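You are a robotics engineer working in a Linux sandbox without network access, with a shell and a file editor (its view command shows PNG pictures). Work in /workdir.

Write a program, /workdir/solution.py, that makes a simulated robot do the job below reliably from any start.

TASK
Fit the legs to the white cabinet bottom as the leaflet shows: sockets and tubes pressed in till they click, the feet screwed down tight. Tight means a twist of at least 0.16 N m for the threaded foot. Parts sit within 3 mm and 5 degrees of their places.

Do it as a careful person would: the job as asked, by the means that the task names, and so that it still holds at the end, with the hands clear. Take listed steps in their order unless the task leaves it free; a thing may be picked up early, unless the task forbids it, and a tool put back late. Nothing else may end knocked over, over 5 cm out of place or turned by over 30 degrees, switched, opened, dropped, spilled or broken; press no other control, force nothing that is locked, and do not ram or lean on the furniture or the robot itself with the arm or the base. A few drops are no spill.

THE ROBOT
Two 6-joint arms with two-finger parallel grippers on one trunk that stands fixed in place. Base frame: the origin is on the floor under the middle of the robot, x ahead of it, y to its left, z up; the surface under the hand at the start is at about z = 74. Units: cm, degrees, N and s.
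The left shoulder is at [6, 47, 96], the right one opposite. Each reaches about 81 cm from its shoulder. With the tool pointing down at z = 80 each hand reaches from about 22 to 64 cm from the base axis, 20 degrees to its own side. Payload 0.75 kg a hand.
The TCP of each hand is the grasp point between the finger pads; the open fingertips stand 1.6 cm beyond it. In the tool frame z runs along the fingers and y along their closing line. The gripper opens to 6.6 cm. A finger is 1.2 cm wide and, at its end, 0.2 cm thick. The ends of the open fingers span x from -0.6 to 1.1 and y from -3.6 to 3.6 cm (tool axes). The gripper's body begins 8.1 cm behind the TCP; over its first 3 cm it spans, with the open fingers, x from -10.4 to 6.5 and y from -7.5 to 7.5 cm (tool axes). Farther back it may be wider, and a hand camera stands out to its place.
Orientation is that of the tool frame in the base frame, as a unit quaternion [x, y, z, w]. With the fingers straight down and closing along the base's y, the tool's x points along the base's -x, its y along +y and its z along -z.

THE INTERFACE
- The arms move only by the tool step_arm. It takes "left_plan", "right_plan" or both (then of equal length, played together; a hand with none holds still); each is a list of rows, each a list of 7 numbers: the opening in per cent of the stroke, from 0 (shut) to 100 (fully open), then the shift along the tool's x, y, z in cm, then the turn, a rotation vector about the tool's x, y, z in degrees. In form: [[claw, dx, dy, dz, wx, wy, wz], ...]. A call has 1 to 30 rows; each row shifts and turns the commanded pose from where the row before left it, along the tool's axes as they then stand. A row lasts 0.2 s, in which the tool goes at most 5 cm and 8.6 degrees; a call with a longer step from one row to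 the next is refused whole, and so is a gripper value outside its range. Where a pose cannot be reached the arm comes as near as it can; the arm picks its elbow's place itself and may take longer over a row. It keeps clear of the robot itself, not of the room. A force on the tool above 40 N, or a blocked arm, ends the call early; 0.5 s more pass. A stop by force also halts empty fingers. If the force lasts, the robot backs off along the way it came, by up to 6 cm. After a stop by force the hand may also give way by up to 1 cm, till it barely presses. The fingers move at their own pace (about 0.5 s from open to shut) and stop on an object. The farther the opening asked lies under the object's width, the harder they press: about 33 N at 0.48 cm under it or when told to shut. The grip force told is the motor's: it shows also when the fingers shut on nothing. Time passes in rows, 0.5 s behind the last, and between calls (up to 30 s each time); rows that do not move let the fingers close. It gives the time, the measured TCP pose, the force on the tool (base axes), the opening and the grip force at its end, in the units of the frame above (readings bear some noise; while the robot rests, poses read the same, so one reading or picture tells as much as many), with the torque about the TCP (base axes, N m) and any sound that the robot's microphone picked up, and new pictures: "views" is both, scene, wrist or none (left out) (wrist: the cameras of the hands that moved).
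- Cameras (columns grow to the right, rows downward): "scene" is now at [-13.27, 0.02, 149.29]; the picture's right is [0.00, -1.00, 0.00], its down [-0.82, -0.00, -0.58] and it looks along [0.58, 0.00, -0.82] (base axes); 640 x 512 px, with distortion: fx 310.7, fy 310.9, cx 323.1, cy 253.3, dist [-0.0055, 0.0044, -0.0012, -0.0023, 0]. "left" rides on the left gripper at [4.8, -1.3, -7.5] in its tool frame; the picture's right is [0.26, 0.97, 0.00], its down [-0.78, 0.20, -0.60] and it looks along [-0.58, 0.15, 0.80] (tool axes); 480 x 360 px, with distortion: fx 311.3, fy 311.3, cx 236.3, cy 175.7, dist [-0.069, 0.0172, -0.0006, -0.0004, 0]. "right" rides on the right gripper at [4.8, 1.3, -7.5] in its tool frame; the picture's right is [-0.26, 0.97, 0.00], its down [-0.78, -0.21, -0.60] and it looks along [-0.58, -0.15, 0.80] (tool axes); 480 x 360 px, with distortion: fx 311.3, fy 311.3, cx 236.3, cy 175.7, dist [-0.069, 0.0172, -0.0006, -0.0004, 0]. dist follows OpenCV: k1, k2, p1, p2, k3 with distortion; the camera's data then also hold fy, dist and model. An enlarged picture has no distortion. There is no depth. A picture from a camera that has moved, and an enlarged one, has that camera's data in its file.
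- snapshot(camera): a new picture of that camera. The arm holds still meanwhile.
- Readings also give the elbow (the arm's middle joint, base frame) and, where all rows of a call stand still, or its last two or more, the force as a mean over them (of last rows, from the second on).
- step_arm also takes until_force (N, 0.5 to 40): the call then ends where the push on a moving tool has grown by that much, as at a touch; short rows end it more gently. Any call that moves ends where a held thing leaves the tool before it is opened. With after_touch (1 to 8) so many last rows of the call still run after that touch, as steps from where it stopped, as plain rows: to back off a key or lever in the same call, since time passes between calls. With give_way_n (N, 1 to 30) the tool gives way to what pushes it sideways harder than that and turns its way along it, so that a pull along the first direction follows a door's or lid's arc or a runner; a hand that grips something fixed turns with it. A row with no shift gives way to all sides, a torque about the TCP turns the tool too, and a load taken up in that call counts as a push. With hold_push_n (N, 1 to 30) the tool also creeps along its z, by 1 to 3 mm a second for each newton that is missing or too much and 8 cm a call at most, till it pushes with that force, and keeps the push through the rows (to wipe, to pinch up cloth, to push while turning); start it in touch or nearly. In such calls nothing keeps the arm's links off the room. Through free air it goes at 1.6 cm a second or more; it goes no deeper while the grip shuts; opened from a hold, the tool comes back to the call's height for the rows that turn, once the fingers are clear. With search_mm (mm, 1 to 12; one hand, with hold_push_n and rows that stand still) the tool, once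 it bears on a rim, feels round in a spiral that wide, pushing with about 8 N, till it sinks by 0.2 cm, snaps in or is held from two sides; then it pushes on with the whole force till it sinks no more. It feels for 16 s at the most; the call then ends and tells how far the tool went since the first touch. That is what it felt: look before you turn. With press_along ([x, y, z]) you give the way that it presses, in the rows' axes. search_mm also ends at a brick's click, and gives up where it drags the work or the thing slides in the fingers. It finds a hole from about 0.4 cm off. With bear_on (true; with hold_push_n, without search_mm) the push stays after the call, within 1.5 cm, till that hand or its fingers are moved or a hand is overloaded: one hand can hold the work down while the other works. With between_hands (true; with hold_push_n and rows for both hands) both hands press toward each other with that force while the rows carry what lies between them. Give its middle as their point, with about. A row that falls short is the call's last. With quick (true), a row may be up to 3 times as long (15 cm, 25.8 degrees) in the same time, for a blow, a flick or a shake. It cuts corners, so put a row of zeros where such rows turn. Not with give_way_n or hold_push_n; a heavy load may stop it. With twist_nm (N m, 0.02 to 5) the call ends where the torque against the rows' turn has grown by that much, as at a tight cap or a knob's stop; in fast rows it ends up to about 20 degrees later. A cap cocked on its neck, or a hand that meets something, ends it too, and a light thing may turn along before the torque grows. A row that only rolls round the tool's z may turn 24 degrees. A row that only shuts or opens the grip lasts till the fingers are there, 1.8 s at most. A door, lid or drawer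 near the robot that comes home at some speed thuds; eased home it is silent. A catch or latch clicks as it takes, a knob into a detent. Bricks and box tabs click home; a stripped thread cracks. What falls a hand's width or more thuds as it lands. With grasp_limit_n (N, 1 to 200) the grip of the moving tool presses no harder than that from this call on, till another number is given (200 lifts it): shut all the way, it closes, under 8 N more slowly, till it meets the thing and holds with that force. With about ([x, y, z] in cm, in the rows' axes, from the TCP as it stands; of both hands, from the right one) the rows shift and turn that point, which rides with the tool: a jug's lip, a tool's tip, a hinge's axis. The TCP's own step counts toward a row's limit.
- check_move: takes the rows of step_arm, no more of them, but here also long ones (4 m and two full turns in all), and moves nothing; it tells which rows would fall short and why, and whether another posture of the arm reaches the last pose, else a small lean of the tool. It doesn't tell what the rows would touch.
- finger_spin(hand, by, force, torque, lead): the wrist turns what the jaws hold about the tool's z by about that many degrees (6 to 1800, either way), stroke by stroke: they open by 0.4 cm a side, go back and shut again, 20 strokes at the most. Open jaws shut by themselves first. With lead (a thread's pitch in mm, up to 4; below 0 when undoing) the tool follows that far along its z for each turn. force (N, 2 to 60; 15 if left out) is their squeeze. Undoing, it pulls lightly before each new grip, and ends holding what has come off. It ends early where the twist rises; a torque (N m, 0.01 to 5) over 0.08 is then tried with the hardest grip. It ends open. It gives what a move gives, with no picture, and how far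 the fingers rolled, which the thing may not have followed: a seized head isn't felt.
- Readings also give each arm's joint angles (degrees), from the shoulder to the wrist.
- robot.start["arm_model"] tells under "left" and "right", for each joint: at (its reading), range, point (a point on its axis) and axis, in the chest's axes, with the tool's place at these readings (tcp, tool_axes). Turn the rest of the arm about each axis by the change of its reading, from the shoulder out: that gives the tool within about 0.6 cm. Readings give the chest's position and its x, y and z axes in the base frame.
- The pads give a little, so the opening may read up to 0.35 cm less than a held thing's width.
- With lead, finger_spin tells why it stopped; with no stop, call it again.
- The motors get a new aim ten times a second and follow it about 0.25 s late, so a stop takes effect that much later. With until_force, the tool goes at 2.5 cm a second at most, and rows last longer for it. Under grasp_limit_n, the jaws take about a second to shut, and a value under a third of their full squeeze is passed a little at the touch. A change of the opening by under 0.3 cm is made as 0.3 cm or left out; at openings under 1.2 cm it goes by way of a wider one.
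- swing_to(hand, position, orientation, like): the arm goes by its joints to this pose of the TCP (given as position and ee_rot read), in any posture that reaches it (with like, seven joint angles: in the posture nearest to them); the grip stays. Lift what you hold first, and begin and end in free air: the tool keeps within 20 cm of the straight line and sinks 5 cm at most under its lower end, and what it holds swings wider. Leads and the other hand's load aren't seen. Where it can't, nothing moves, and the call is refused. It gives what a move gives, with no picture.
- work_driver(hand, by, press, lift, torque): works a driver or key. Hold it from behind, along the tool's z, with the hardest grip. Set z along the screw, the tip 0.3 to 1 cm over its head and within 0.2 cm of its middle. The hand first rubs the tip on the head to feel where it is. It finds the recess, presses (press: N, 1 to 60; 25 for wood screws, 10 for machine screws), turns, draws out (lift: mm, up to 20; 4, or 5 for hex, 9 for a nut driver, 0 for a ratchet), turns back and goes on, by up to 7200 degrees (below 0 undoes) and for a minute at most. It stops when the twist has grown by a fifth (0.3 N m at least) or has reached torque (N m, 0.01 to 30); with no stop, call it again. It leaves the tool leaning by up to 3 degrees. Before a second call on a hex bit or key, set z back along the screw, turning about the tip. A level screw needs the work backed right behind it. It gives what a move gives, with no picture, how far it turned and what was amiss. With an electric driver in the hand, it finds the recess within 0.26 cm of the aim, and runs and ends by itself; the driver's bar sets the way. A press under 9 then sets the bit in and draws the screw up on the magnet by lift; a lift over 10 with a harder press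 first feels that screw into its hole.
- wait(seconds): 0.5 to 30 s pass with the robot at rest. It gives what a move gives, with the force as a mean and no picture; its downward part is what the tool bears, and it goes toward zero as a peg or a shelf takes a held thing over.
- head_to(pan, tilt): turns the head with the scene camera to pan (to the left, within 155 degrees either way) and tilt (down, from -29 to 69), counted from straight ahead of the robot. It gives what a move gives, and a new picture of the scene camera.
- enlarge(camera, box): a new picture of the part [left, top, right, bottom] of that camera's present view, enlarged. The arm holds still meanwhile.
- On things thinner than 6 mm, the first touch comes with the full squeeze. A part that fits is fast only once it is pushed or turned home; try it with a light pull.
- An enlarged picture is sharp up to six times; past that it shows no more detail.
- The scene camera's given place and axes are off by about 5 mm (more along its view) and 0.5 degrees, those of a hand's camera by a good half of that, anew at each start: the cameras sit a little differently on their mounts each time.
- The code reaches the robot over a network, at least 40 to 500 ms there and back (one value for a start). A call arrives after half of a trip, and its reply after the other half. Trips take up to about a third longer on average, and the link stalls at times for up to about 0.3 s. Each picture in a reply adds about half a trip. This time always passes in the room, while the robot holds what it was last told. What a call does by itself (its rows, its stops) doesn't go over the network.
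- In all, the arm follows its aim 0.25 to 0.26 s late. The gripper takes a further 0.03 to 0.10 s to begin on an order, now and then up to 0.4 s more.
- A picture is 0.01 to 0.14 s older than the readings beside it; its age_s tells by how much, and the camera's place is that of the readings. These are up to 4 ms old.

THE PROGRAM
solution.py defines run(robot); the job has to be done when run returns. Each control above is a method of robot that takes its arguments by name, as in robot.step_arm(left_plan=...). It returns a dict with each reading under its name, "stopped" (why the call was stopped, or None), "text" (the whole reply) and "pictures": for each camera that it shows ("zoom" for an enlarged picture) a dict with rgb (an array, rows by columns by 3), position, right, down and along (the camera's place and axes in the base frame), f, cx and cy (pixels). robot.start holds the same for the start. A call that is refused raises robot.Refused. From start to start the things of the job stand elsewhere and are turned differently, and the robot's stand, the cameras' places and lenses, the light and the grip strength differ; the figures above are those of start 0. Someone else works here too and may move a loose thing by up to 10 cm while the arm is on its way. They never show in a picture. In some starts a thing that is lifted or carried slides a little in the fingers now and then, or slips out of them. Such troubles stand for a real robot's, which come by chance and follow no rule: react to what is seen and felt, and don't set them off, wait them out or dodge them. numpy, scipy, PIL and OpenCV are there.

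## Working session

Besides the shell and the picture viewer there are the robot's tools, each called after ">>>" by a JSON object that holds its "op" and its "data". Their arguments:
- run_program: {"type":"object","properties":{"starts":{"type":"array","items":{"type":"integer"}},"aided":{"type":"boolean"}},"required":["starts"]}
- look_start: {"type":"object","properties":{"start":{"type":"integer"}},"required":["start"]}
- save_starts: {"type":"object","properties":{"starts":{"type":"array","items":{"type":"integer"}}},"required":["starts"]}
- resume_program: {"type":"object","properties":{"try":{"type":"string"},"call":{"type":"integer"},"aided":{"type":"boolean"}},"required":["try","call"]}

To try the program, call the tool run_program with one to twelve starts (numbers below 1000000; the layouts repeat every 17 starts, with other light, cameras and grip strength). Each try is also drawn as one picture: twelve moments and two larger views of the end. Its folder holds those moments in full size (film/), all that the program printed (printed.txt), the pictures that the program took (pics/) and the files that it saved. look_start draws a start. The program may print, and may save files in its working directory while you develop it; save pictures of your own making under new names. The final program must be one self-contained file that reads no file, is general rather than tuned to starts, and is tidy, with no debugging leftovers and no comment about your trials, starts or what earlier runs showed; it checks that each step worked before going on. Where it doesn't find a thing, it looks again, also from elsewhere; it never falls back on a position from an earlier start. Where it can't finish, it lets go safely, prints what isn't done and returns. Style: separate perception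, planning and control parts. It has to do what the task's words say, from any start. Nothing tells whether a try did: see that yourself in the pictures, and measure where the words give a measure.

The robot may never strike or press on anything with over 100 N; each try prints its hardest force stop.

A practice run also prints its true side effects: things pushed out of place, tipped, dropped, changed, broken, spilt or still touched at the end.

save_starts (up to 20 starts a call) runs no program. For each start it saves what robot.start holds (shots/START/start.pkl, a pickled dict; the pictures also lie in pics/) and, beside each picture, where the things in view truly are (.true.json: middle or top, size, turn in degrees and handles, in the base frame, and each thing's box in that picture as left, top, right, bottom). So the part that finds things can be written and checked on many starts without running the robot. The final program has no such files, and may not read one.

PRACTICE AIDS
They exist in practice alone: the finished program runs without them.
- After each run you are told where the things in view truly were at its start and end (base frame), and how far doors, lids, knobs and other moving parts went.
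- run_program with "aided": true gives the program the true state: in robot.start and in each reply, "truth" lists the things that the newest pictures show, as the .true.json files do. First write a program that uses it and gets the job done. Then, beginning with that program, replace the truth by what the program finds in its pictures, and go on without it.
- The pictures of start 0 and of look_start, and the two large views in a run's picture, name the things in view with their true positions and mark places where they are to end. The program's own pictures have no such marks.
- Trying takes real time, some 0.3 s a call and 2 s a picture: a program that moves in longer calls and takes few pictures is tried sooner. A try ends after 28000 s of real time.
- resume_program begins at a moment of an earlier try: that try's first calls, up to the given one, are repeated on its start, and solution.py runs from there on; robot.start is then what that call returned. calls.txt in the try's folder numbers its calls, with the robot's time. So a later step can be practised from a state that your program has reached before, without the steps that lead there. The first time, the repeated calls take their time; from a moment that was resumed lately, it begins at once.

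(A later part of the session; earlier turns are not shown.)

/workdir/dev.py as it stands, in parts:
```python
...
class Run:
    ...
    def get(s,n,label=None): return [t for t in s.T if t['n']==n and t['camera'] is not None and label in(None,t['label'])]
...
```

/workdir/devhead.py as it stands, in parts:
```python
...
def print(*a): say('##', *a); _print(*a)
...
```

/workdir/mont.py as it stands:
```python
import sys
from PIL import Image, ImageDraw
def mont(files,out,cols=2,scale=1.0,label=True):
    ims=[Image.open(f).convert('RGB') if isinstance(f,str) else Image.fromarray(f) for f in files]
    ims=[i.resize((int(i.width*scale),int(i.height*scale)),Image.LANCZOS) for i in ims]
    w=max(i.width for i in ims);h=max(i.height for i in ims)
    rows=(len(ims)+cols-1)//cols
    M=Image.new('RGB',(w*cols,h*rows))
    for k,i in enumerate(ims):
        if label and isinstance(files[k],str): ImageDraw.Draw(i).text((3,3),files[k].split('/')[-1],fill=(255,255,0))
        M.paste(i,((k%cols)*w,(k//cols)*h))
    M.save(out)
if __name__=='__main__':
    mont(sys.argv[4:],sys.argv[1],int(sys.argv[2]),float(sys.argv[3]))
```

View /workdir/runs/022_start17/film.png

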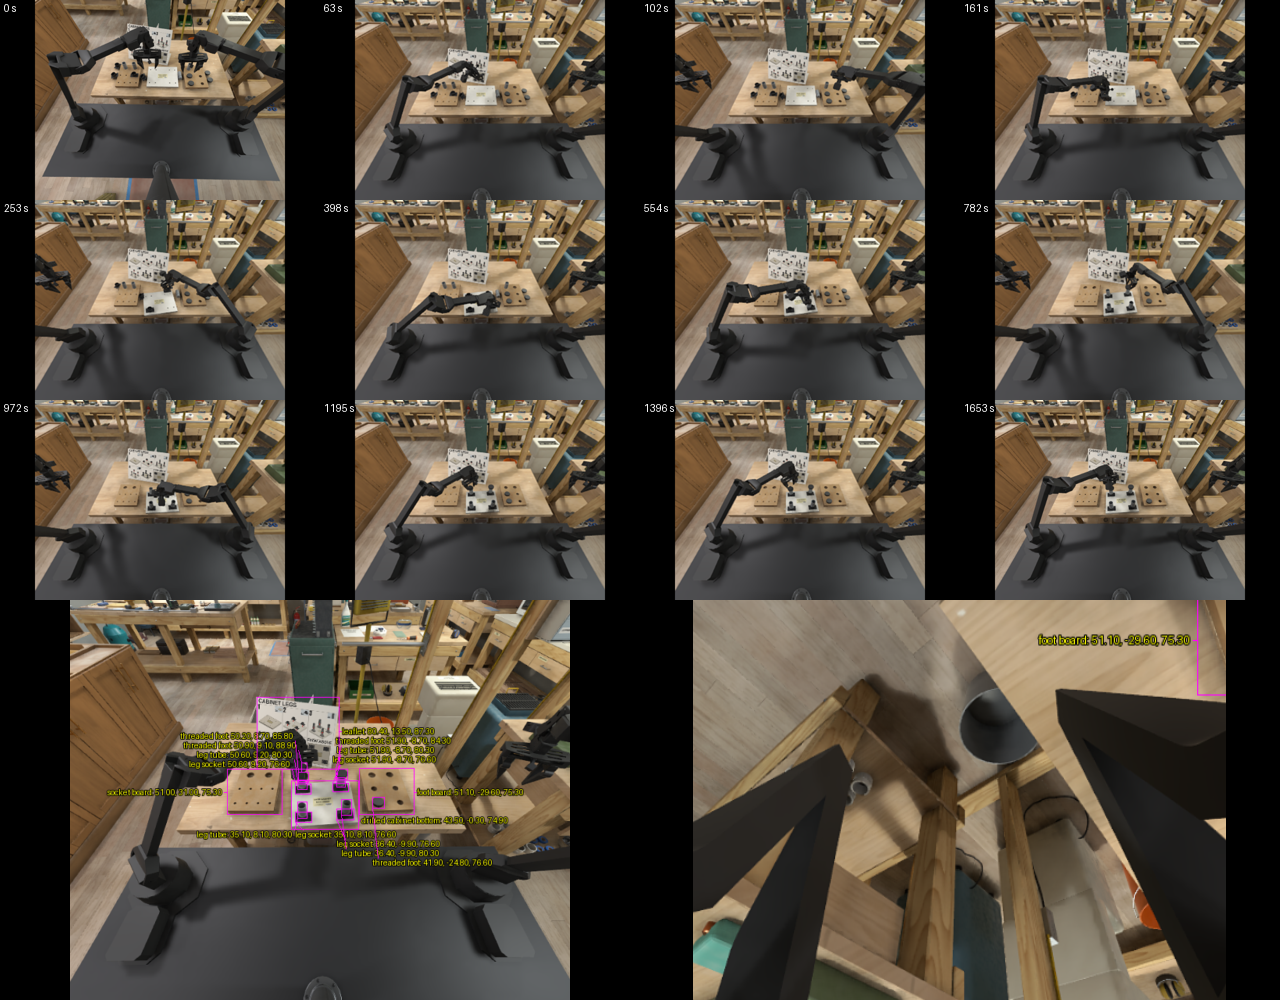

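```bash
cd /workdir && cat dev.py devlog.py devhead.py show.py; sed -n '590,612p' runs/022_start17/calls.txt | cut -c1-260
```

```text
import glob,json,pickle,os,sys,time
for _f in sorted(glob.glob('/workdir/src/[0-9]*.py')): exec(compile(open(_f).read(),_f,'exec'))
from mont import mont
def say(*a): print(*a)
def trace(*a,**k): pass
np.set_printoptions(precision=2,suppress=True,linewidth=200)
def load(f):
    raw=json.load(open(f.replace('.png','.json'))); raw['rgb']=cv2.imread(f)[...,::-1]
    return Picture.of(raw)
def draw(pic,sights,x,scale=1,gamma=1.0):
    im=np.ascontiguousarray(cv2.resize((255*(pic.rgb/255)**gamma).astype(np.uint8),None,fx=scale,fy=scale,interpolation=cv2.INTER_CUBIC))
    for s in sights:
        _,px,_=s.samples(x); sup=s.support(x)
        for p,w in zip(px,sup):
            cv2.circle(im,tuple(np.round(((p+.5)*scale-.5)*16).astype(int)),int(10*scale**.5),(0,255,0) if w>.4 else (255,0,0),-1,cv2.LINE_AA,4)
    return im
def toolpose(r,h): return pose(Rotation.from_quat(r[h+'_ee_rot']).as_matrix(),r[h+'_position'])
def q6(r,h): return np.array(r[h+'_joint angles'])[[0,1,3,4,5,6]]
def pics_of(run):
    """log entries with their picture files attached"""
    L=pickle.load(open(run+'/log.pkl','rb'))
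    files={c:sorted(glob.glob(f'{run}/pics/*_{c}.png'),key=lambda f:int(os.path.basename(f).split('_')[0])) for c in ('left','right','scene','zoom')}
    for name,kw,r in L:
        for c,p in (r.get('pictures') or {}).items():
            p['file']=files[c].pop(0) if files[c] else None
    return L
def qfine(K,r,h,told=None,mount=None):
    q=q6(r,h).astype(float); T=toolpose(r,h); w=np.r_[[1/.006]*3,[1/.04]*3]
    if told is not None: T=pose((told@inverse(mount))[:3,:3],T[:3,3]); w[3:]=1/.01
    J=K.jacobian(q).copy(); J[:3]*=np.pi/180
    A=np.vstack([J*w[:,None],np.eye(6)/.03]); b=np.r_[offset(K.tool(q),T)*w,np.zeros(6)]
    return q+np.linalg.lstsq(A,b,rcond=None)[0]
def calibs():
    D=pickle.load(open('/workdir/cal1.pkl','rb')); out={}
    for run,(st,rows) in D.items():
        for h in ('left','right'):
            K=Kinematics(st['arm_model'][h],np.array([0,0,96.]))
            rr=[r for r in rows if r['h']==h and r['score']>.55]
            Ms=[inverse(toolpose(r['r'],h))@r['told'] for r in rr]
            M=pose(Rotation.from_matrix([m[:3,:3] for m in Ms]).mean().as_matrix(),np.mean([m[:3,3] for m in Ms],0))
            C=Calibration(K,M); qs=[qfine(K,r['r'],h,r['told'],M) for r in rr]
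            W=[np.linalg.cholesky(np.linalg.inv(np.linalg.inv(r['info'])+np.diag([.02]*3+[.04]*3)**2)).T for r in rr]
            res=lambda x:np.concatenate([w@offset(C.camera(q,x),r['true']) for w,q,r in zip(W,qs,rr)]+[x/C.DOUBT])
            C.x=least_squares(res,C.x,loss='soft_l1').x; out[int(run.split('start')[1]),h]=C
    return out
def all_truth(d):
    n=int(d.split('start')[1]); out={}
    for f in glob.glob(f'/workdir/shots/{n%17}/pics/*.true.json'):
        for t in json.load(open(f))['things']: out[t['name'],tuple(t['centre'])]=t
    for t in pickle.load(open(d+'/log.pkl','rb'))[0][2].get('truth',[]): out[t['name'],tuple(t['centre'])]=t
    return list(out.values())
def mosaic(d): return overhead([load(f) for f in sorted(glob.glob(d+'/pics/*zoom.png'))[:4]])
RUNS=[glob.glob(f'/workdir/runs/01[6789]_start{n}')[0] for n in range(17,51)]
def tiles_of(d): return [load(f) for f in sorted(glob.glob(d+'/pics/*zoom.png'))[:4]]
def first_look(d):
    tiles=tiles_of(d)
    for it in range(2):
        O=Overview(tiles); P=O.panel(); B=O.boards(); e=camera_error(O.picture,[P]+B)
        for t in tiles: t.camera=nudge(t.camera,e)
    O=Overview(tiles); return O,O.panel(),O.boards(),tiles
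class FakeRobot:
    def __init__(s,d):
        s.start=pickle.load(open(d+'/log.pkl','rb'))[0][2]
        for c,p in s.start['pictures'].items(): p['rgb']=np.zeros((8,8,3),np.uint8)
def offline(d):
    f=d+'/world.pkl'
    if not os.path.exists(f):
        O,P,B,tiles=first_look(d); tab=O.table([P]+B); lf=O.leaflet(P); parts=PartFinder(O,[P]+B,lf,tab).find()
        pickle.dump((tab.edges,[l.shape.corners for l in lf],P.pose,[b.pose for b in B],[(KINDS.index(p.kind),p.pose) for p in parts]),open(f,'wb'))
    e,lf,P,B,parts=pickle.load(open(f,'rb'))
    W=World(Table(e),[Thing(Shape([Block(l)]),np.eye(4)) for l in lf],Thing(PANEL,P),[Thing(BOARD,b) for b in B],P,[part(KINDS[k],T) for k,T in parts])
    r=FakeRobot(d); return W,[Arm(r,h) for h in ('left','right')]
KN={k.name:k for k in KINDS}
def thing_of(n,T):
    if isinstance(n,np.ndarray): return Thing(Shape([Block(n)]),T)
    if n in KN: return part(KN[n],T)
    return Thing(BOARD if n=='board' else PANEL,T)
class Run:
    def __init__(s,d):
        d=str(d)
        if not d.startswith('runs'): a,b=d.split(':'); d=f'runs/{int(a):03d}_start{b}'
        s.d=d; s.L=pics_of(d); s.T=pickle.load(open(d+'/trace.pkl','rb'))
    def pic(s,t):
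        p=load(list(s.L[t['n']][2]['pictures'].values())[0]['file']); p.camera=t['camera']; return p
    def get(s,n,label=None): return [t for t in s.T if t['n']==n and t['camera'] is not None and label in(None,t['label'])]
    def show(s,n,scale=1,gamma=.6,label=None):
        ts=s.get(n,label); p=s.pic(ts[0]); S=[]
        for t in ts:
            th=[thing_of(*a) for a in t['things']]
            S+=[sight_of(p,a,lambda x:x,[thing_of(*b) for b in t['screens']]+[b for b in th[1:] if b is not a],7) for a in th]
        return draw(p,S,np.zeros(6),scale,gamma)
    def truth(s,n): return s.L[n][2].get('truth',[])
def aims_of(R):
    """per call: (index, hand, q before, q after, aim before, aim after, rows)"""
    st=R.L[0][2]; K={h:Kinematics(st['arm_model'][h],np.array(st['chest position'])) for h in ('left','right')}
    T={}; q={}; out=[]
    for i,(name,kw,r) in enumerate(R.L):
        for h in K:
            if h+'_position' not in r: continue
            qn=qfine(K[h],r,h)
            if name=='swing_to' and kw['hand']==h: T[h]=pose(Rotation.from_quat(kw['orientation']).as_matrix(),kw['position'])
            elif name=='step_arm' and h+'_plan' in kw and T.get(h) is not None:
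                a0=K[h].joints(T[h])
                for row in kw[h+'_plan']: T[h]=T[h]@pose(spin(row[4:]),row[1:4])
                if r['stopped'] or any('out of reach' in k for k in r): T[h]=None
                else: out.append((i,h,q[h],qn,a0,K[h].joints(T[h]),len(kw[h+'_plan'])))
            q[h]=qn
    return out
class Logged:
    def __init__(s, robot):
        s.r=robot; s.log=[('start',{},s.strip(robot.start))]; s.start=robot.start; s.Refused=robot.Refused
    def strip(s,r):
        d=dict(r)
        if 'pictures' in d: d['pictures']={c:{k:v for k,v in p.items() if k!='rgb'} for c,p in (d['pictures'] or {}).items()}
        return d
    def __getattr__(s,name):
        def f(**kw):
            try: r=getattr(s.r,name)(**kw)
            except s.Refused as e:
                s.log.append((name,kw,{'refused':str(e)})); raise
            s.log.append((name,kw,s.strip(r))); return r
        return f
    def save(s):
        import pickle; pickle.dump(s.log,open('log.pkl','wb'))
import pickle, time, traceback
np.set_printoptions(precision=2, suppress=True, linewidth=200)
DEV = dict(robot=None, trace=[], setbacks=0, n=0)
def now():
    for _, _, r in DEV['robot'].log[::-1]:
        if 'time' in r: return r['time']
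def say(*a):
    if DEV['robot']: DEV.setdefault('out', open('dev.txt', 'a')).write(f"{len(DEV['robot'].log)-1:4d} {now():6.0f} " + ' '.join(map(str, a)) + '\n'); DEV['out'].flush()
_print = print
def print(*a): say('##', *a); _print(*a)
def setback():
    DEV['setbacks'] += 1
    if DEV['setbacks'] > MAX_SETBACKS: raise SystemExit('too many setbacks')
def trace(label, picture=None, things=(), screens=(), **data):
    if not DEV['robot']: return
    n = len(DEV['robot'].log) - 1
    DEV['trace'].append(dict(n=n, label=label, camera=picture and picture.camera, things=[(t.kind and t.kind.name, t.pose) for t in things],
                             screens=[(t.kind.name if t.kind else 'panel' if t.shape is PANEL else 'board' if t.shape is BOARD else t.shape.corners, t.pose) for t in screens], **data))
_run = run
def run(robot):
    DEV['robot'] = robot = Logged(robot); t0 = time.time()
    try: _run(robot)
    except SystemExit as e: print(e)
    except Exception: print(traceback.format_exc())
    finally:
        robot.save(); pickle.dump(DEV['trace'], open('trace.pkl', 'wb')); print('real', round(time.time() - t0), 'sim', now())
from dev import *
ims=[]
for a in sys.argv[3:]:
    if ':' in a: R=Run(a)
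    else: ims.append(R.show(int(a),float(sys.argv[2])))
mont(ims,'v/a.png',int(sys.argv[1]))
590 1017.9 s step_arm
591 1020.7 s step_arm
592 1022.4 s step_arm
593 1023.2 s step_arm
594 1025.8 s step_arm
595 1028.8 s step_arm
596 1030.2 s step_arm
597 1031.4 s step_arm
598 1032.6 s step_arm
599 1033.8 s step_arm
600 1035.0 s step_arm
601 1036.3 s step_arm
602 1037.5 s step_arm
603 1038.7 s step_arm
604 1039.7 s step_arm
605 1041.5 s step_arm
606 1043.0 s step_arm
607 1043.8 s swing_to
608 1044.6 s step_arm
609 1046.0 s step_arm
610 1051.8 s step_arm
611 1052.9 s step_arm
612 1057.7 s step_arm
```

```bash
cd /workdir && cat > tr.py <<'E'
from dev import *
R=Run(sys.argv[1]); a,b=int(sys.argv[2]),int(sys.argv[3]); name=sys.argv[4] if len(sys.argv)>4 else 'foot'
for i in range(a,b+1):
    n,kw,r=R.L[i]
    h='left' if 'left_plan' in kw else 'right' if 'right_plan' in kw else kw.get('hand')
    rows=kw.get(f'{h}_plan',[])
    s=f"{i} {r.get('time')} {n} {h} rows {len(rows)} claw {rows[0][0] if rows else 0:.0f} { {k:v for k,v in kw.items() if 'plan' not in k and k in('grasp_limit_n','twist_nm')} }"
    if h and 'refused' not in r: s+=f" p {r[h+'_position']} q6 {r[h+'_joint angles'][6]} gap {r[h+'_finger_gap']} gf {r[h+'_finger_force']} F {r[h+'_force']} M {r[h+'_wrist_torque']}"
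    print(s, r.get('heard') or '', (r.get('stopped') or '')[:50])
    t=[(t['centre'],t.get('turn')) for t in r.get('truth',[]) if name in t['name'] and 'board' not in t['name']]
    if t and r.get('pictures'): print('      ',t)
E
python3 tr.py 22:17 584 612; python3 show.py 3 1 22:17 580 593 608 619 646 653 && echo ok
```

```text
584 1009.5 step_arm left rows 1 claw 0 {} p [50.98, 9.63, 87.41] q6 142.4 gap 4.79 gf 33.2 F [-3.4, 1.4, 1.6] M [0.08, 0.19, -0.04]  
585 1010.5 step_arm left rows 2 claw 0 {} p [50.72, 9.98, 86.96] q6 142.4 gap 4.79 gf 32.8 F [17.5, -13.6, -1.6] M [0.11, 0.14, -0.01]  
586 1011.7 step_arm left rows 3 claw 0 {} p [50.94, 9.77, 86.93] q6 141.6 gap 4.79 gf 33.2 F [-3.6, 2.0, 2.7] M [0.22, 0.17, -0.01]  
587 1013.5 step_arm left rows 3 claw 82 {'grasp_limit_n': 200} p [50.96, 9.79, 86.88] q6 141.6 gap 5.38 gf 0.1 F [3.7, -1.6, 0.3] M [0.04, 0.21, -0.03]  
588 1015.0 step_arm left rows 3 claw 100 {} p [50.9, 9.8, 86.92] q6 141.6 gap 6.6 gf 0.1 F [-8.8, 6.5, -1.5] M [-0.08, -0.2, 0.0]  
589 1017.0 step_arm left rows 7 claw 100 {} p [49.97, 10.8, 92.2] q6 141.7 gap 6.6 gf 0.1 F [0.2, -1.2, -5.1] M [-0.13, -0.15, 0.04]  
590 1017.9 step_arm left rows 1 claw 100 {} p [49.88, 10.97, 93.58] q6 141.8 gap 6.6 gf 0.0 F [0.2, -0.3, -5.3] M [-0.16, -0.16, 0.02]  
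591 1020.7 step_arm left rows 11 claw 100 {} p [49.83, 9.81, 93.07] q6 77.9 gap 6.6 gf 0.1 F [-12.8, 12.6, -2.7] M [-0.18, -0.11, -0.03]  
592 1022.4 step_arm left rows 5 claw 100 {} p [50.59, 9.35, 90.28] q6 78.5 gap 6.6 gf 0.1 F [-2.6, 1.8, 2.2] M [0.12, 0.1, 0.02]  
593 1023.2 step_arm left rows 1 claw 100 {} p [50.6, 9.37, 90.13] q6 78.5 gap 6.6 gf 0.0 F [-9.3, 9.3, 1.2] M [-0.04, 0.04, -0.01]  
       [([50.4, -24.6, 76.6], None), ([51.9, -9.1, 84.3], None), ([41.9, -24.8, 76.6], None), ([50.9, 8.9, 85.5], None)]
594 1025.8 step_arm left rows 9 claw 100 {} p [51.0, 9.61, 86.86] q6 78.3 gap 6.6 gf 0.1 F [2.4, -2.4, 3.3] M [0.14, 0.13, 0.04]  
595 1028.8 step_arm left rows 6 claw 0 {'grasp_limit_n': 9} p [50.99, 9.67, 86.47] q6 78.3 gap 4.85 gf 8.0 F [-5.3, 3.6, 0.9] M [-0.02, -0.11, 0.04]  
596 1030.2 step_arm left rows 19 claw 0 {'twist_nm': 0.2} p [51.01, 9.66, 86.46] q6 76.9 gap 4.85 gf 8.2 F [-0.5, 0.4, 0.1] M [-0.12, -0.07, -0.1]  stopped in row 4 (left hand): the torque grew by t
597 1031.4 step_arm left rows 3 claw 0 {'grasp_limit_n': 200} p [50.98, 9.65, 86.56] q6 77.2 gap 4.79 gf 31.6 F [1.1, -0.5, -4.5] M [-0.02, 0.01, -0.03]  
598 1032.6 step_arm left rows 3 claw 0 {} p [50.72, 9.03, 87.47] q6 75.1 gap 4.79 gf 31.8 F [19.3, -17.2, 0.2] M [0.19, 0.12, 0.04]  
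599 1033.8 step_arm left rows 3 claw 0 {} p [50.47, 8.48, 88.32] q6 72.9 gap 4.79 gf 32.3 F [19.2, -17.3, 1.0] M [0.2, 0.14, 0.06]  
600 1035.0 step_arm left rows 3 claw 0 {} p [50.24, 7.97, 89.32] q6 70.8 gap 4.79 gf 31.9 F [18.2, -16.4, 0.3] M [0.21, 0.1, 0.05]  
601 1036.3 step_arm left rows 3 claw 0 {} p [49.88, 7.45, 90.35] q6 68.7 gap 4.79 gf 31.5 F [19.0, -18.3, 1.0] M [0.17, 0.11, 0.04]  
602 1037.5 step_arm left rows 3 claw 0 {} p [49.49, 6.86, 91.25] q6 66.6 gap 4.79 gf 31.7 F [18.4, -17.5, 1.1] M [0.16, 0.15, 0.04]  
603 1038.7 step_arm left rows 3 claw 0 {} p [49.02, 6.36, 92.02] q6 64.6 gap 4.79 gf 31.9 F [8.4, -8.3, -2.4] M [0.01, -0.03, 0.01]  
604 1039.7 step_arm left rows 2 claw 0 {} p [49.05, 6.3, 92.27] q6 64.9 gap 4.79 gf 32.8 F [-1.6, 1.6, -5.3] M [-0.16, -0.15, -0.04]  
605 1041.5 step_arm left rows 3 claw 100 {} p [49.16, 6.31, 92.54] q6 64.9 gap 6.6 gf 0.1 F [-3.2, 4.1, -0.9] M [-0.09, -0.13, -0.03]  
606 1043.0 step_arm left rows 4 claw 100 {} p [51.43, 9.4, 89.24] q6 78.3 gap 6.6 gf 0.0 F [-14.0, 12.6, -2.1] M [-0.21, -0.13, -0.03]  
607 1043.8 swing_to left rows 0 claw 0 {} p [51.47, 9.45, 89.11] q6 78.4 gap 6.6 gf 0.1 F [-3.6, 3.5, -2.2] M [-0.08, -0.17, -0.02]  
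608 1044.6 step_arm left rows 1 claw 100 {} p [51.46, 9.45, 89.14] q6 78.4 gap 6.6 gf 0.0 F [-4.1, 3.9, -2.3] M [-0.09, -0.17, -0.01]  
       [([50.4, -24.6, 76.6], None), ([51.9, -8.9, 84.3], None), ([41.9, -24.8, 76.6], None), ([47.2, 4.1, 77.6], None)]
609 1046.0 step_arm left rows 3 claw 100 {} p [50.96, 9.63, 87.17] q6 78.7 gap 6.6 gf 0.0 F [18.1, -15.1, 0.3] M [0.13, 0.09, -0.02]  
610 1051.8 step_arm left rows 6 claw 0 {'grasp_limit_n': 9} p [50.93, 9.57, 87.24] q6 78.7 gap 0.03 gf 0.0 F [14.9, -12.6, -1.0] M [0.19, 0.13, 0.0]  
611 1052.9 step_arm left rows 2 claw 0 {} p [50.48, 10.0, 90.38] q6 78.2 gap 0.03 gf 0.0 F [15.1, -12.5, -1.2] M [-0.18, -0.1, -0.02]  
612 1057.7 step_arm left rows 21 claw 0 {} p [31.11, 58.52, 104.43] q6 0.4 gap 0.03 gf 0.0 F [7.7, 3.4, 3.3] M [0.08, 0.0, 0.01]  
ok
```

View /workdir/v/a.png

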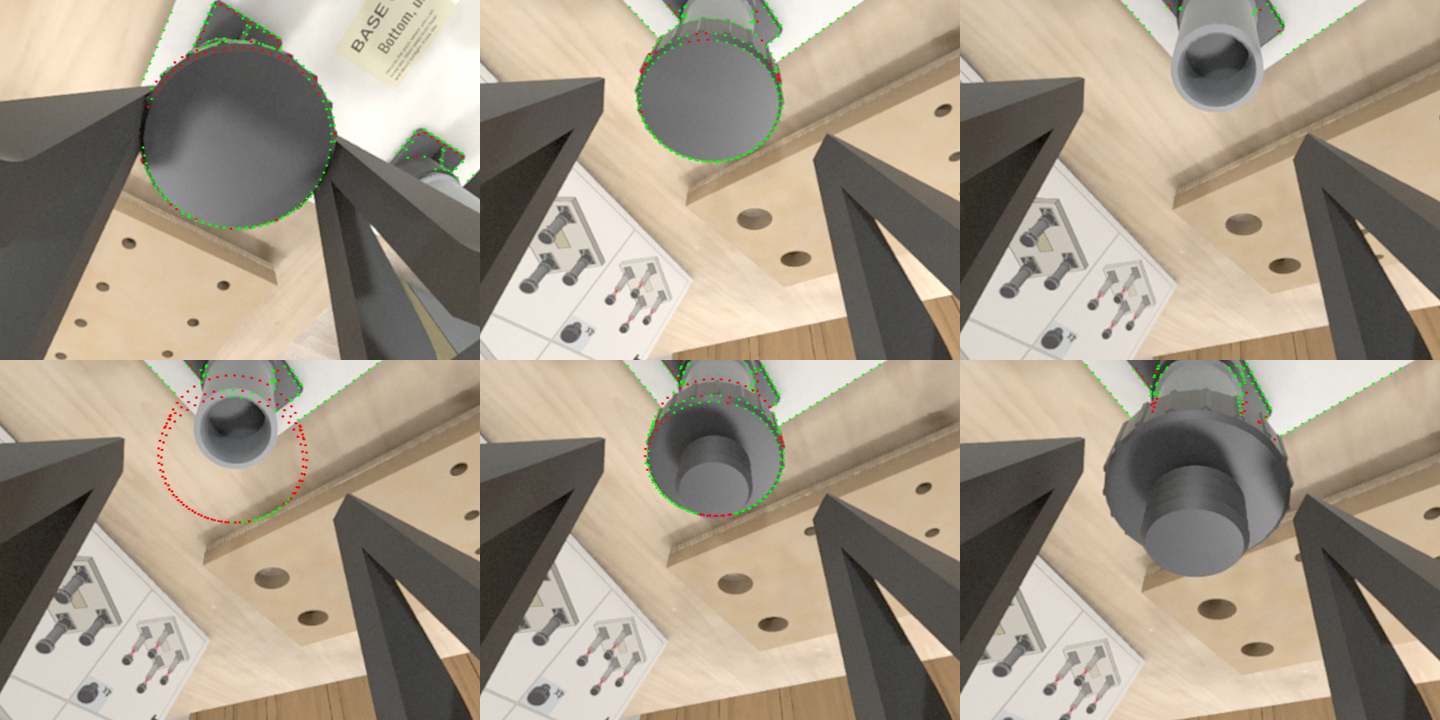

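```bash
cd /workdir && for s in 18 19 20; do echo == $s; grep -E "stroke|tighten|height|##|!|slide" runs/022_start$s/dev.txt | sed -n '/tube 4 is fast/,$p' | cut -c1-110 | awk '{ $1=$1 } 1' | sed 's/stopped in row/row/; s/the commanded pose.*//' | paste -sd'|' | fold -w 4000; done
```

```text
== 18
550 1106 ## tube 4 is fast|554 1112 height 0.65 miss [ 0.05 0.02 -0.03] tilt 0.7|588 1193 height 0.68 miss [0.04 0.01 1.16] tilt 0.7|593 1214 stroke 300 total 300|602 1244 stroke 300 total 600|611 1277 stroke 300 total 900|619 1305 stroke 200 total 1100|621 1308 tighten gone 0.25 torque [0.39 0.74 0.65]|626 1315 height 0.66 miss [-0.01 -0.01 0.03] tilt 0.9|626 1315 ## foot 1 is fast|659 1381 height 0.67 miss [-0.01 0.02 1.17] tilt 0.5|665 1402 stroke 305 total 305|675 1436 stroke 305 total 610|685 1471 stroke 305 total 915|693 1501 stroke 200 total 1115|695 1504 tighten gone 0.33 torque [-0.26 -0.23 0.69]|700 1512 height 0.68 miss [0.03 0.02 0.05] tilt 1.0|700 1512 ## foot 2 is fast|729 1576 height 0.63 miss [ 0.04 -0. 1.18] tilt 0.3|735 1597 stroke 305 total 305|745 1628 stroke 305 total 610|755 1662 stroke 305 total 915|763 1686 ! None row 11 (left hand): the torque grew by the amount asked; |763 1686 stroke 160 total 1075|765 1689 tighten gone 0.73 torque [-0.15 0.48 0.38]|770 1696 height 0.64 miss [0.02 0.01 0.04] tilt 1.2|770 1696 ## foot 3 is fast|780 1719 height 0.70 miss [-0.02 -0.03 -0.01] tilt 0.5|784 1726 slide [-0.38 0.28 0.01 0.06 0.21 1.98] F [-11.9 -8.2 -0.7]|785 1728 slide [ 0.08 0.11 0.01 -0.14 0.24 1.13] F [-10.6 -6.5 -2.4]|824 1797 height 0.68 miss [-0. 0.02 1.22] tilt 0.7|830 1819 stroke 305 total 305|840 1853 stroke 305 total 610|850 1888 stroke 305 total 915|858 1914 ! None row 15 (right hand): the torque grew by the amount asked; |858 1914 stroke 185 total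 1100|860 1917 tighten gone 0.72 torque [-0.44 -0.45 0.41]|865 1924 height 0.60 miss [0.01 0.01 0.02] tilt 1.1|865 1924 ## foot 4 is fast|872 1932 ## all four legs are fitted|872 1932 ## real 3071 sim 1931.9
== 19
408 639 ## tube 4 is fast|412 644 height 0.69 miss [ 0.02 -0.01 -0.06] tilt 0.4|461 722 height 0.67 miss [ 0.04 -0.02 1.17] tilt 0.1|465 734 stroke 150 total 150|472 755 stroke 150 total 300|479 772 stroke 150 total 450|486 791 stroke 150 total 600|493 809 stroke 150 total 750|500 827 stroke 150 total 900|507 845 stroke 150 total 1050|513 864 stroke 100 total 1150|515 866 tighten gone 0.19 torque [ 0.08 -0.1 0.76]|520 873 height 0.69 miss [ 0. -0.01 0.03] tilt 0.7|520 873 ## foot 1 is fast|547 922 height 0.68 miss [0.01 0.01 1.19] tilt 0.2|553 941 stroke 305 total 305|563 971 stroke 305 total 610|573 1002 stroke 305 total 915|581 1026 ! None row 13 (left hand): the torque grew by the amount asked; |581 1026 stroke 170 total 1085|583 1028 tighten gone 0.58 torque [-0.39 0.16 0.38]|588 1035 height 0.66 miss [0.01 0.03 0.07] tilt 1.0|588 1035 ## foot 2 is fast|641 1116 height 0.69 miss [0.01 0.01 1.21] tilt 0.4|647 1134 stroke 305 total 305|657 1165 stroke 305 total 610|667 1196 stroke 305 total 915|675 1222 stroke 200 total 1115|677 1225 tighten gone 0.38 torque [-0.24 0.78 0.68]|682 1231 height 0.67 miss [ 0.02 -0. 0.04] tilt 0.8|682 1231 ## foot 3 is fast|690 1243 height 0.71 miss [-0.05 -0.02 -0.03] tilt 0.7|694 1250 slide [-0.19 0.19 0.01 0.16 0.17 -0.54] F [-14.1 10.3 3.6]|750 1344 height 0.71 miss [ 0.02 -0.01 1.23] tilt 0.5|756 1365 stroke 305 total 305|766 1397 stroke 305 total 610|776 1426 stroke 305 total 915|784 1454 stroke 200 total 1115|786 1456 tighten gone 0.48 torque [-0.3 0.74 0.72]|791 1462 height 0.66 miss [ 0.01 -0.01 0.04] tilt 0.6|791 1462 ##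 foot 4 is fast|796 1467 ## all four legs are fitted|796 1467 ## real 2468 sim 1467.3
== 20
421 791 ## tube 4 is fast|425 796 height 0.68 miss [ 0.02 0.05 -0.05] tilt 0.8|458 850 height 0.68 miss [-0.03 -0.01 1.16] tilt 0.1|464 868 stroke 305 total 305|474 899 stroke 305 total 610|484 928 stroke 305 total 915|494 959 stroke 305 total 1220|501 981 stroke 100 total 1320|503 983 tighten gone 0.20 torque [ 0.22 -0.36 0.62]|508 989 height 0.71 miss [ 0. -0.01 0.02] tilt 0.4|508 989 ## foot 1 is fast|523 1022 ## the foot cannot be put in as it is held|567 1102 height 0.68 miss [-0.03 0.03 1.22] tilt 0.5|573 1122 stroke 305 total 305|583 1152 stroke 305 total 610|593 1182 stroke 305 total 915|601 1205 stroke 200 total 1115|603 1208 tighten gone 0.46 torque [-0.09 1. 0.57]|608 1214 height 0.67 miss [0.01 0.02 0.01] tilt 0.7|608 1214 ## foot 2 is fast|636 1262 height 0.70 miss [-0.03 -0.02 1.19] tilt 0.2|642 1283 stroke 305 total 305|652 1313 stroke 305 total 610|662 1344 stroke 305 total 915|670 1371 stroke 200 total 1115|672 1374 tighten gone 1.07 torque [-0.68 -0.32 0.56]|673 1375 tighten gone 0.65 torque [-0.98 -0.27 0.63]|678 1381 height 0.69 miss [-0.04 -0.01 0.05] tilt 0.9|678 1381 ## foot 3 is fast|686 1400 height 0.73 miss [-0.02 -0.01 -0.04] tilt 0.3|690 1406 slide [-0.65 -0.32 0. 0.18 0.38 -1.43] F [-14.3 9. 3. ]|691 1407 slide [ 0.01 -0.3 0.01 -0.16 0.24 -0.76] F [-12.6 7.1 5.1]|727 1469 height 0.69 miss [-0.03 0.02 1.2 ] tilt 0.3|733 1487 stroke 305 total 305|743 1517 stroke 305 total 610|753 1549 stroke 305 total 915|761 1574 stroke 200 total 1115|763 1577 tighten gone 0.31 torque [-0.12 0.56 0.7 ]|768 1582 height 0.65 miss [0.01 0.01 0.04] tilt 1.0|768 1582 ## foot 4 is fast|773 1588 ## all four legs are fitted|773 1588 ## real 2621 sim 1588.4
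```

```bash
cd /workdir && sed -n '/socket 4 is fast/,/tube 4 is fast/p' runs/022_start18/dev.txt | grep -v "down \[\|press \|slab" | cut -c1-150 | awk '{ $1=$1 } 1'
```

```text
196 385 ## socket 4 is fast
200 391 panel 0.78 moved [-0.08 0.16 0.19 0.09 -0.1 -0.46]
200 391 height 0.75 miss [ 0.01 0. -0. ] tilt 0.4
206 400 tube at [55.04 13.17 75.89] tilt 93 to (9.0, -7.8) by left cost 22.0
210 415 part 0.63 at [55.01 13.22 75.86] tilt 94 off [-0.02 0.05 -0.03]
210 415 pick cost 22.1 lean 11 roll [-0. -0. 0.] opening 5.2
212 419 at grasp [ 0. 0.02 0.09 -0.23 -0.09 0.08] F [-11.8 8.3 3.8]
215 423 held 0.61 gap 3.29 moved [-0.32 -0.06 0.07 -0.19 -5.7 1.65]
215 423 place [32.54 -2. 77.61] cost 18.6
219 430 held 0.71 gap 3.29 moved [ 0.19 0.02 0.1 0.12 6.82 -1.16]
221 434 put [-0.13 0.12 -0.06 0.2 0.25 -0.06] F [-2.9 2.8 7.9]
229 446 tube at [36.3 -0.01 77.72] tilt 89 to (9.0, -7.8) by left cost 11.4
231 460 part 0.61 at [36.23 -0.01 77.58] tilt 92 off [-0.07 -0. -0.13]
231 460 pick cost 15.9 lean 47 roll [ 0. -0. 0.] opening 5.2
235 467 part 0.54 at [36.17 -0.14 77.53] tilt 93 off [-0.05 -0.13 -0.06]
235 467 pick cost 13.1 lean 48 roll [ 0. -0. 0.] opening 5.2
237 472 at grasp [ 0.06 0.09 0.05 0.07 -0.43 -0.09] F [ 3. -1.3 3.1]
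240 476 held 0.63 gap 3.19 moved [ 0.06 -0.01 0.08 0.15 0.07 -0.39]
244 485 held 0.68 gap 3.19 moved [ 0. -0.01 -0.01 -0.02 -0.1 0.05]
244 485 panel 0.00 moved [0. 0. 0. 0. 0. 0.]
250 496 held 0.69 gap 3.19 moved [ 0. 0. -0. -0.02 -0.01 0.05]
250 496 panel 0.00 moved [0. 0. 0. 0. 0. 0.]
256 507 held 0.70 gap 3.19 moved [ 0.01 0.01 -0. -0.02 0.16 0.06]
256 507 panel 0.00 moved [0. 0. 0. 0. 0. 0.]
260 511 ## the tube's place was not found
262 518 held 0.65 gap 3.19 moved [ 0.02 0. -0.02 0.03 0.18 -0.07]
264 520 put [ 0.08 0.03 -0.15 -0.1 0.11 -0.25] F [-7.9 7.1 4.7]
272 532 tube at [36.25 0.09 77.69] tilt 93 to (9.0, -7.8) by left cost 11.8
274 544 part 0.60 at [36.24 -0.04 77.55] tilt 92 off [-0.01 -0.13 -0.14]
274 544 pick cost 11.8 lean 32 roll [ 0. -0. 0.] opening 5.2
276 547 at grasp [ 0.11 -0.08 0.11 -0.02 -0.43 -0.05] F [-7.5 8. 4.2]
279 552 held 0.67 gap 3.26 moved [ 0. -0.28 0.07 0.67 0.19 2.96]
279 552 place [32. 42. 74.] cost 9.2
283 562 held 0.68 gap 3.26 moved [ 0.01 0. 0. -0.01 0.09 -0.06]
285 564 put [ 0.18 -0. -0.06 -0.11 -0.43 0.11] F [-10.4 1.4 9.3]
293 573 tube at [32.39 41.95 78. ] tilt 0 to (9.0, -7.8) by left cost 0.2
295 583 part 0.59 at [32.39 41.95 77.91] tilt 0 off [ 0. 0.01 -0.1 ]
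295 583 pick cost 0.2 lean 0 roll [0. 0. 0.] opening 5.2
297 586 at grasp [ 0.19 0.01 0.15 -0.08 -0.35 0.17] F [ 0.7 -1.8 5.8]
300 590 held 0.62 gap 3.29 moved [ 0.14 -0.04 -0.01 0.69 0.17 -0. ]
304 599 held 0.62 gap 3.29 moved [ 0.01 0. -0. -0.02 0.09 0. ]
304 599 panel 0.72 moved [ 0.03 -0.01 -0. 0.04 -0.1 0.1 ]
304 599 place (9.0, -7.8) cost 0.0
306 602 held 0.58 gap 3.29 moved [ 0.3 -0.09 -0.08 0.53 1.81 -0.01]
306 602 panel 0.69 moved [-0.02 0.03 -0.01 0.03 0.04 -0.01]
311 607 near [-0.15 0.06 1.95]
312 609 probe [-0.09 -0. 1.93] F [-13.5 13.3 2.8]
314 611 held 0.63 gap 3.29 moved [-0.12 0.08 0.07 -0.45 -0.25 0.04]
314 611 panel 0.73 moved [ 0.02 -0.01 0.02 0.03 0.03 0.07]
316 614 near [0.03 0.25 2.22]
317 616 probe [-0.08 0.06 1.73] F [-4.1 4.4 4.6]
318 618 in [-0.1 0.03 0.1 ] F [ 2. -2.6 2.7]
323 624 ! snap None
324 625 ## tube 1 is fast
328 632 panel 0.77 moved [-0.13 0.14 -0.04 0.16 0.04 0.26]
328 632 height 0.69 miss [ 0.02 0.04 -0.03] tilt 0.6
333 638 tube at [ 46.32 -22.86 75.91] tilt 93 to (-9.0, -7.8) by right cost 21.2
336 654 part 0.71 at [ 46.38 -22.92 75.76] tilt 92 off [ 0.05 -0.06 -0.15]
336 654 pick cost 21.7 lean 35 roll [-0. 0. 0.] opening 4.2
338 658 at grasp [ 0.04 0.19 0.16 0.27 -0.28 0. ] F [-5.9 -3.7 4.5]
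341 662 held 0.71 gap 3.22 moved [0.17 0. 0.1 0.01 0.63 0.05]
341 662 place [ 38. -12. 75.8] cost 9.1
345 672 held 0.73 gap 3.22 moved [ 0. -0. -0.01 -0.01 0.02 -0.03]
347 674 put [ 0.11 -0.02 -0.01 0.27 -0.26 -0.01] F [-10.4 -8.8 7.2]
355 686 tube at [ 38.16 -11.97 79.8 ] tilt 0 to (-9.0, -7.8) by right cost 0.0
357 698 part 0.60 at [ 38.17 -11.97 79.69] tilt 0 off [ 0.01 0. -0.11]
357 698 pick cost 0.0 lean 0 roll [0. 0. 0.] opening 5.2
359 702 at grasp [-0.01 0.11 0.14 0.16 -0.04 0.03] F [1.9 1.8 3. ]
362 706 held 0.70 gap 3.3 moved [-0.16 0.03 0.03 -0.23 -0.33 -0. ]
366 711 held 0.65 gap 3.3 moved [ 0. 0. -0. -0.04 0.03 -0. ]
366 711 panel 0.69 moved [ 0.03 -0. -0.01 0.02 -0.02 -0.03]
366 711 place (-9.0, -7.8) cost 0.0
368 714 held 0.61 gap 3.3 moved [ 0.33 0.2 -0.09 -1.37 2.04 0.03]
368 714 panel 0.73 moved [-0.03 -0. 0.01 -0.01 0.01 0.02]
371 718 near [-0.11 -0.08 2.2 ]
372 719 probe [-0.05 0.11 2.19] F [ 2.8 3.1 12.3]
374 722 held 0.68 gap 3.29 moved [-0.51 -0.21 0.07 1.49 -3.9 0.03]
374 722 panel 0.73 moved [-0.02 -0.01 0. 0. 0.03 -0.02]
378 727 near [-0.03 -0.08 2.19]
379 729 probe [ 0.03 -0.04 1.54] F [3.4 1.9 3.6]
380 730 in [ 0.03 -0.03 0.09] F [-2.8 -2.8 6.2]
385 736 ! snap None
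386 738 ## tube 2 is fast
390 745 panel 0.76 moved [-0.01 -0.01 -0.03 0.03 0.07 -0.01]
390 745 height 0.69 miss [ 0.01 -0.01 -0.05] tilt 0.3
395 751 tube at [ 62.78 -23.81 75.89] tilt 93 to (9.0, 7.8) by right cost 22.4
397 770 part 0.61 at [ 62.89 -23.91 75.78] tilt 93 off [ 0.11 -0.09 -0.11]
397 770 pick cost 23.8 lean 15 roll [-0. -0. 0.] opening 4.2
399 774 at grasp [ 0.16 0.03 0.11 0.2 -0.12 -0.32] F [-20.6 -7.1 1.9]
402 778 held 0.70 gap 3.32 moved [-0.16 0.31 0.12 -0. 0.31 -2.63]
402 778 place [36. -8.54 77.61] cost 17.5
406 786 held 0.71 gap 3.32 moved [-0. -0.01 0.01 0. 0.03 0.05]
408 788 put [-0.02 0.07 -0.06 0.18 -0.04 0.22] F [1.1 0.1 6.6]
416 800 tube at [ 38.31 -11.85 77.71] tilt 93 to (9.0, 7.8) by right cost 12.8
418 814 part 0.72 at [ 38.37 -11.81 77.52] tilt 92 off [ 0.07 0.04 -0.19]
418 814 pick cost 13.0 lean 47 roll [-0. -0. 0.] opening 5.2
420 817 at grasp [ 0.07 -0.02 0.16 -0.26 -0.2 0.12] F [-6.9 -5. 3.9]
423 822 held 0.69 gap 3.25 moved [ 0.05 0.13 -0.04 -0.46 -0.59 -1.18]
427 832 held 0.71 gap 3.23 moved [ 0.03 0.01 0.02 -0.03 0.28 -0.08]
427 832 panel 0.74 moved [ 0.02 0. -0.02 0.02 0.05 0.06]
427 832 place (9.0, 7.8) cost 7.4
429 835 held 0.70 gap 3.23 moved [-0.02 -0.01 -0.01 0.02 -0.15 0.06]
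429 835 panel 0.72 moved [-0.03 -0. -0.01 0. -0. 0.03]
431 837 near [ 0.05 -0.12 2.29]
432 839 probe [ 0.02 -0.05 1.75] F [ -7.5 -10.6 2.4]
433 840 in [ 0.02 -0.03 0.12] F [-2.8 -4. 4.7]
442 864 panel 0.79 moved [-0.09 -0.05 0.03 -0.09 -0. -0.04]
442 864 height 0.68 miss [-0.05 -0.03 0.07] tilt 0.7
444 867 at grasp [-0.07 0.02 0.07 -0.05 0.03 -0.09] F [ 0.6 -1.5 4.2]
449 874 ! snap None
450 875 ## tube 3 is fast
454 881 panel 0.79 moved [ 0.01 -0. 0.02 -0.09 -0.03 0.04]
454 881 height 0.70 miss [-0.04 -0.05 -0.05] tilt 0.8
460 891 tube at [36.45 14.11 75.89] tilt 93 to (-9.0, 7.8) by left cost 31.3
463 911 part 0.65 at [36.62 14.12 75.85] tilt 96 off [ 0.17 0.01 -0.04]
463 911 pick cost 33.2 lean 17 roll [ 0. -0. 0.] opening 4.2
465 915 at grasp [-0.04 -0.14 0.14 -0.37 -0.12 -0.03] F [ 1.2 -2.9 2.9]
468 920 held 0.66 gap 3.22 moved [-0.22 0.03 0.43 0.02 4.19 -0.22]
468 920 place [38. 3.46 77.61] cost 23.0
473 934 held 0.68 gap 3.22 moved [-0.01 -0. -0. -0. -0.41 0.01]
475 937 put [-0.01 0.01 -0.03 -0.05 -0.12 -0.24] F [-4.4 4.7 6.1]
484 950 tube at [34.77 0.55 77.7 ] tilt 93 to (-9.0, 7.8) by left cost 19.5
487 971 part 0.75 at [34.82 0.64 77.57] tilt 92 off [ 0.04 0.09 -0.13]
487 971 pick cost 21.0 lean 35 roll [-0. 0. 0.] opening 4.2
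490 976 at grasp [-0.3 -0.18 0.1 -0.18 0.31 -0.85] F [ 0.7 -19.3 5.1]
493 981 held 0.73 gap 3.29 moved [-0.2 0.36 -0.2 -0.72 -2.29 -3.27]
493 981 place [32. 42. 74.] cost 11.9
497 991 held 0.65 gap 3.29 moved [ 0.01 -0.01 -0.03 0.01 -0.02 0.07]
499 994 put [ 0.3 0.09 -0.02 0.15 -0.58 -0.05] F [-7.9 0.2 8.9]
507 1004 tube at [32.48 42.1 78. ] tilt 0 to (-9.0, 7.8) by left cost 2.6
509 1017 part 0.68 at [32.12 42.06 77.99] tilt 175 off [-0.37 -0.04 -0.01]
509 1017 pick cost inf lean 175 roll [0. 0. 0.] opening 5.2
509 1017 ## no grasp was found for the tube
514 1021 tube at [32.49 42.1 78. ] tilt 0 to (-9.0, 7.8) by left cost 2.6
516 1036 part 0.66 at [32.52 41.99 77.98] tilt 178 off [ 0.03 -0.11 -0.02]
516 1036 pick cost inf lean 178 roll [0. 0. 0.] opening 5.2
516 1036 ## no grasp was found for the tube
521 1041 tube at [32.49 42.1 78. ] tilt 0 to (-9.0, 7.8) by left cost 2.7
523 1054 part 0.67 at [32.37 42.14 77.96] tilt 179 off [-0.11 0.04 -0.04]
523 1054 pick cost inf lean 179 roll [0. 0. 0.] opening 5.2
523 1054 ## no grasp was found for the tube
528 1058 tube at [32.49 42.1 78. ] tilt 0 to (-9.0, 7.8) by left cost 2.8
530 1073 part 0.66 at [32.37 42.18 77.89] tilt 0 off [-0.12 0.08 -0.11]
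530 1073 pick cost 2.8 lean 20 roll [0. 0. 0.] opening 5.2
532 1077 at grasp [ 0.12 -0.07 0.09 -0.05 -0.25 0.15] F [ 2.5 -1.7 5.7]
535 1081 held 0.66 gap 3.25 moved [-0.07 0.05 -0.01 -0.26 -0.2 0.24]
539 1092 held 0.63 gap 3.25 moved [ 0.03 -0.01 -0.01 0.01 0.14 -0.01]
539 1092 panel 0.69 moved [-0.02 -0.04 0.02 -0.09 0.05 0.02]
539 1092 place (-9.0, 7.8) cost 2.3
541 1094 held 0.62 gap 3.25 moved [-0. -0. 0. 0.01 -0.05 -0.01]
541 1094 panel 0.69 moved [ 0.05 -0.01 0.02 -0.01 -0.03 0.06]
544 1098 near [-0.02 0.03 2.19]
545 1100 probe [-0.08 0.01 1.26] F [ 3. -6.8 3.1]
546 1101 in [-0.1 0.05 0.12] F [ 0.9 -1.1 7.3]
549 1105 ! snap None
550 1106 ## tube 4 is fast
```

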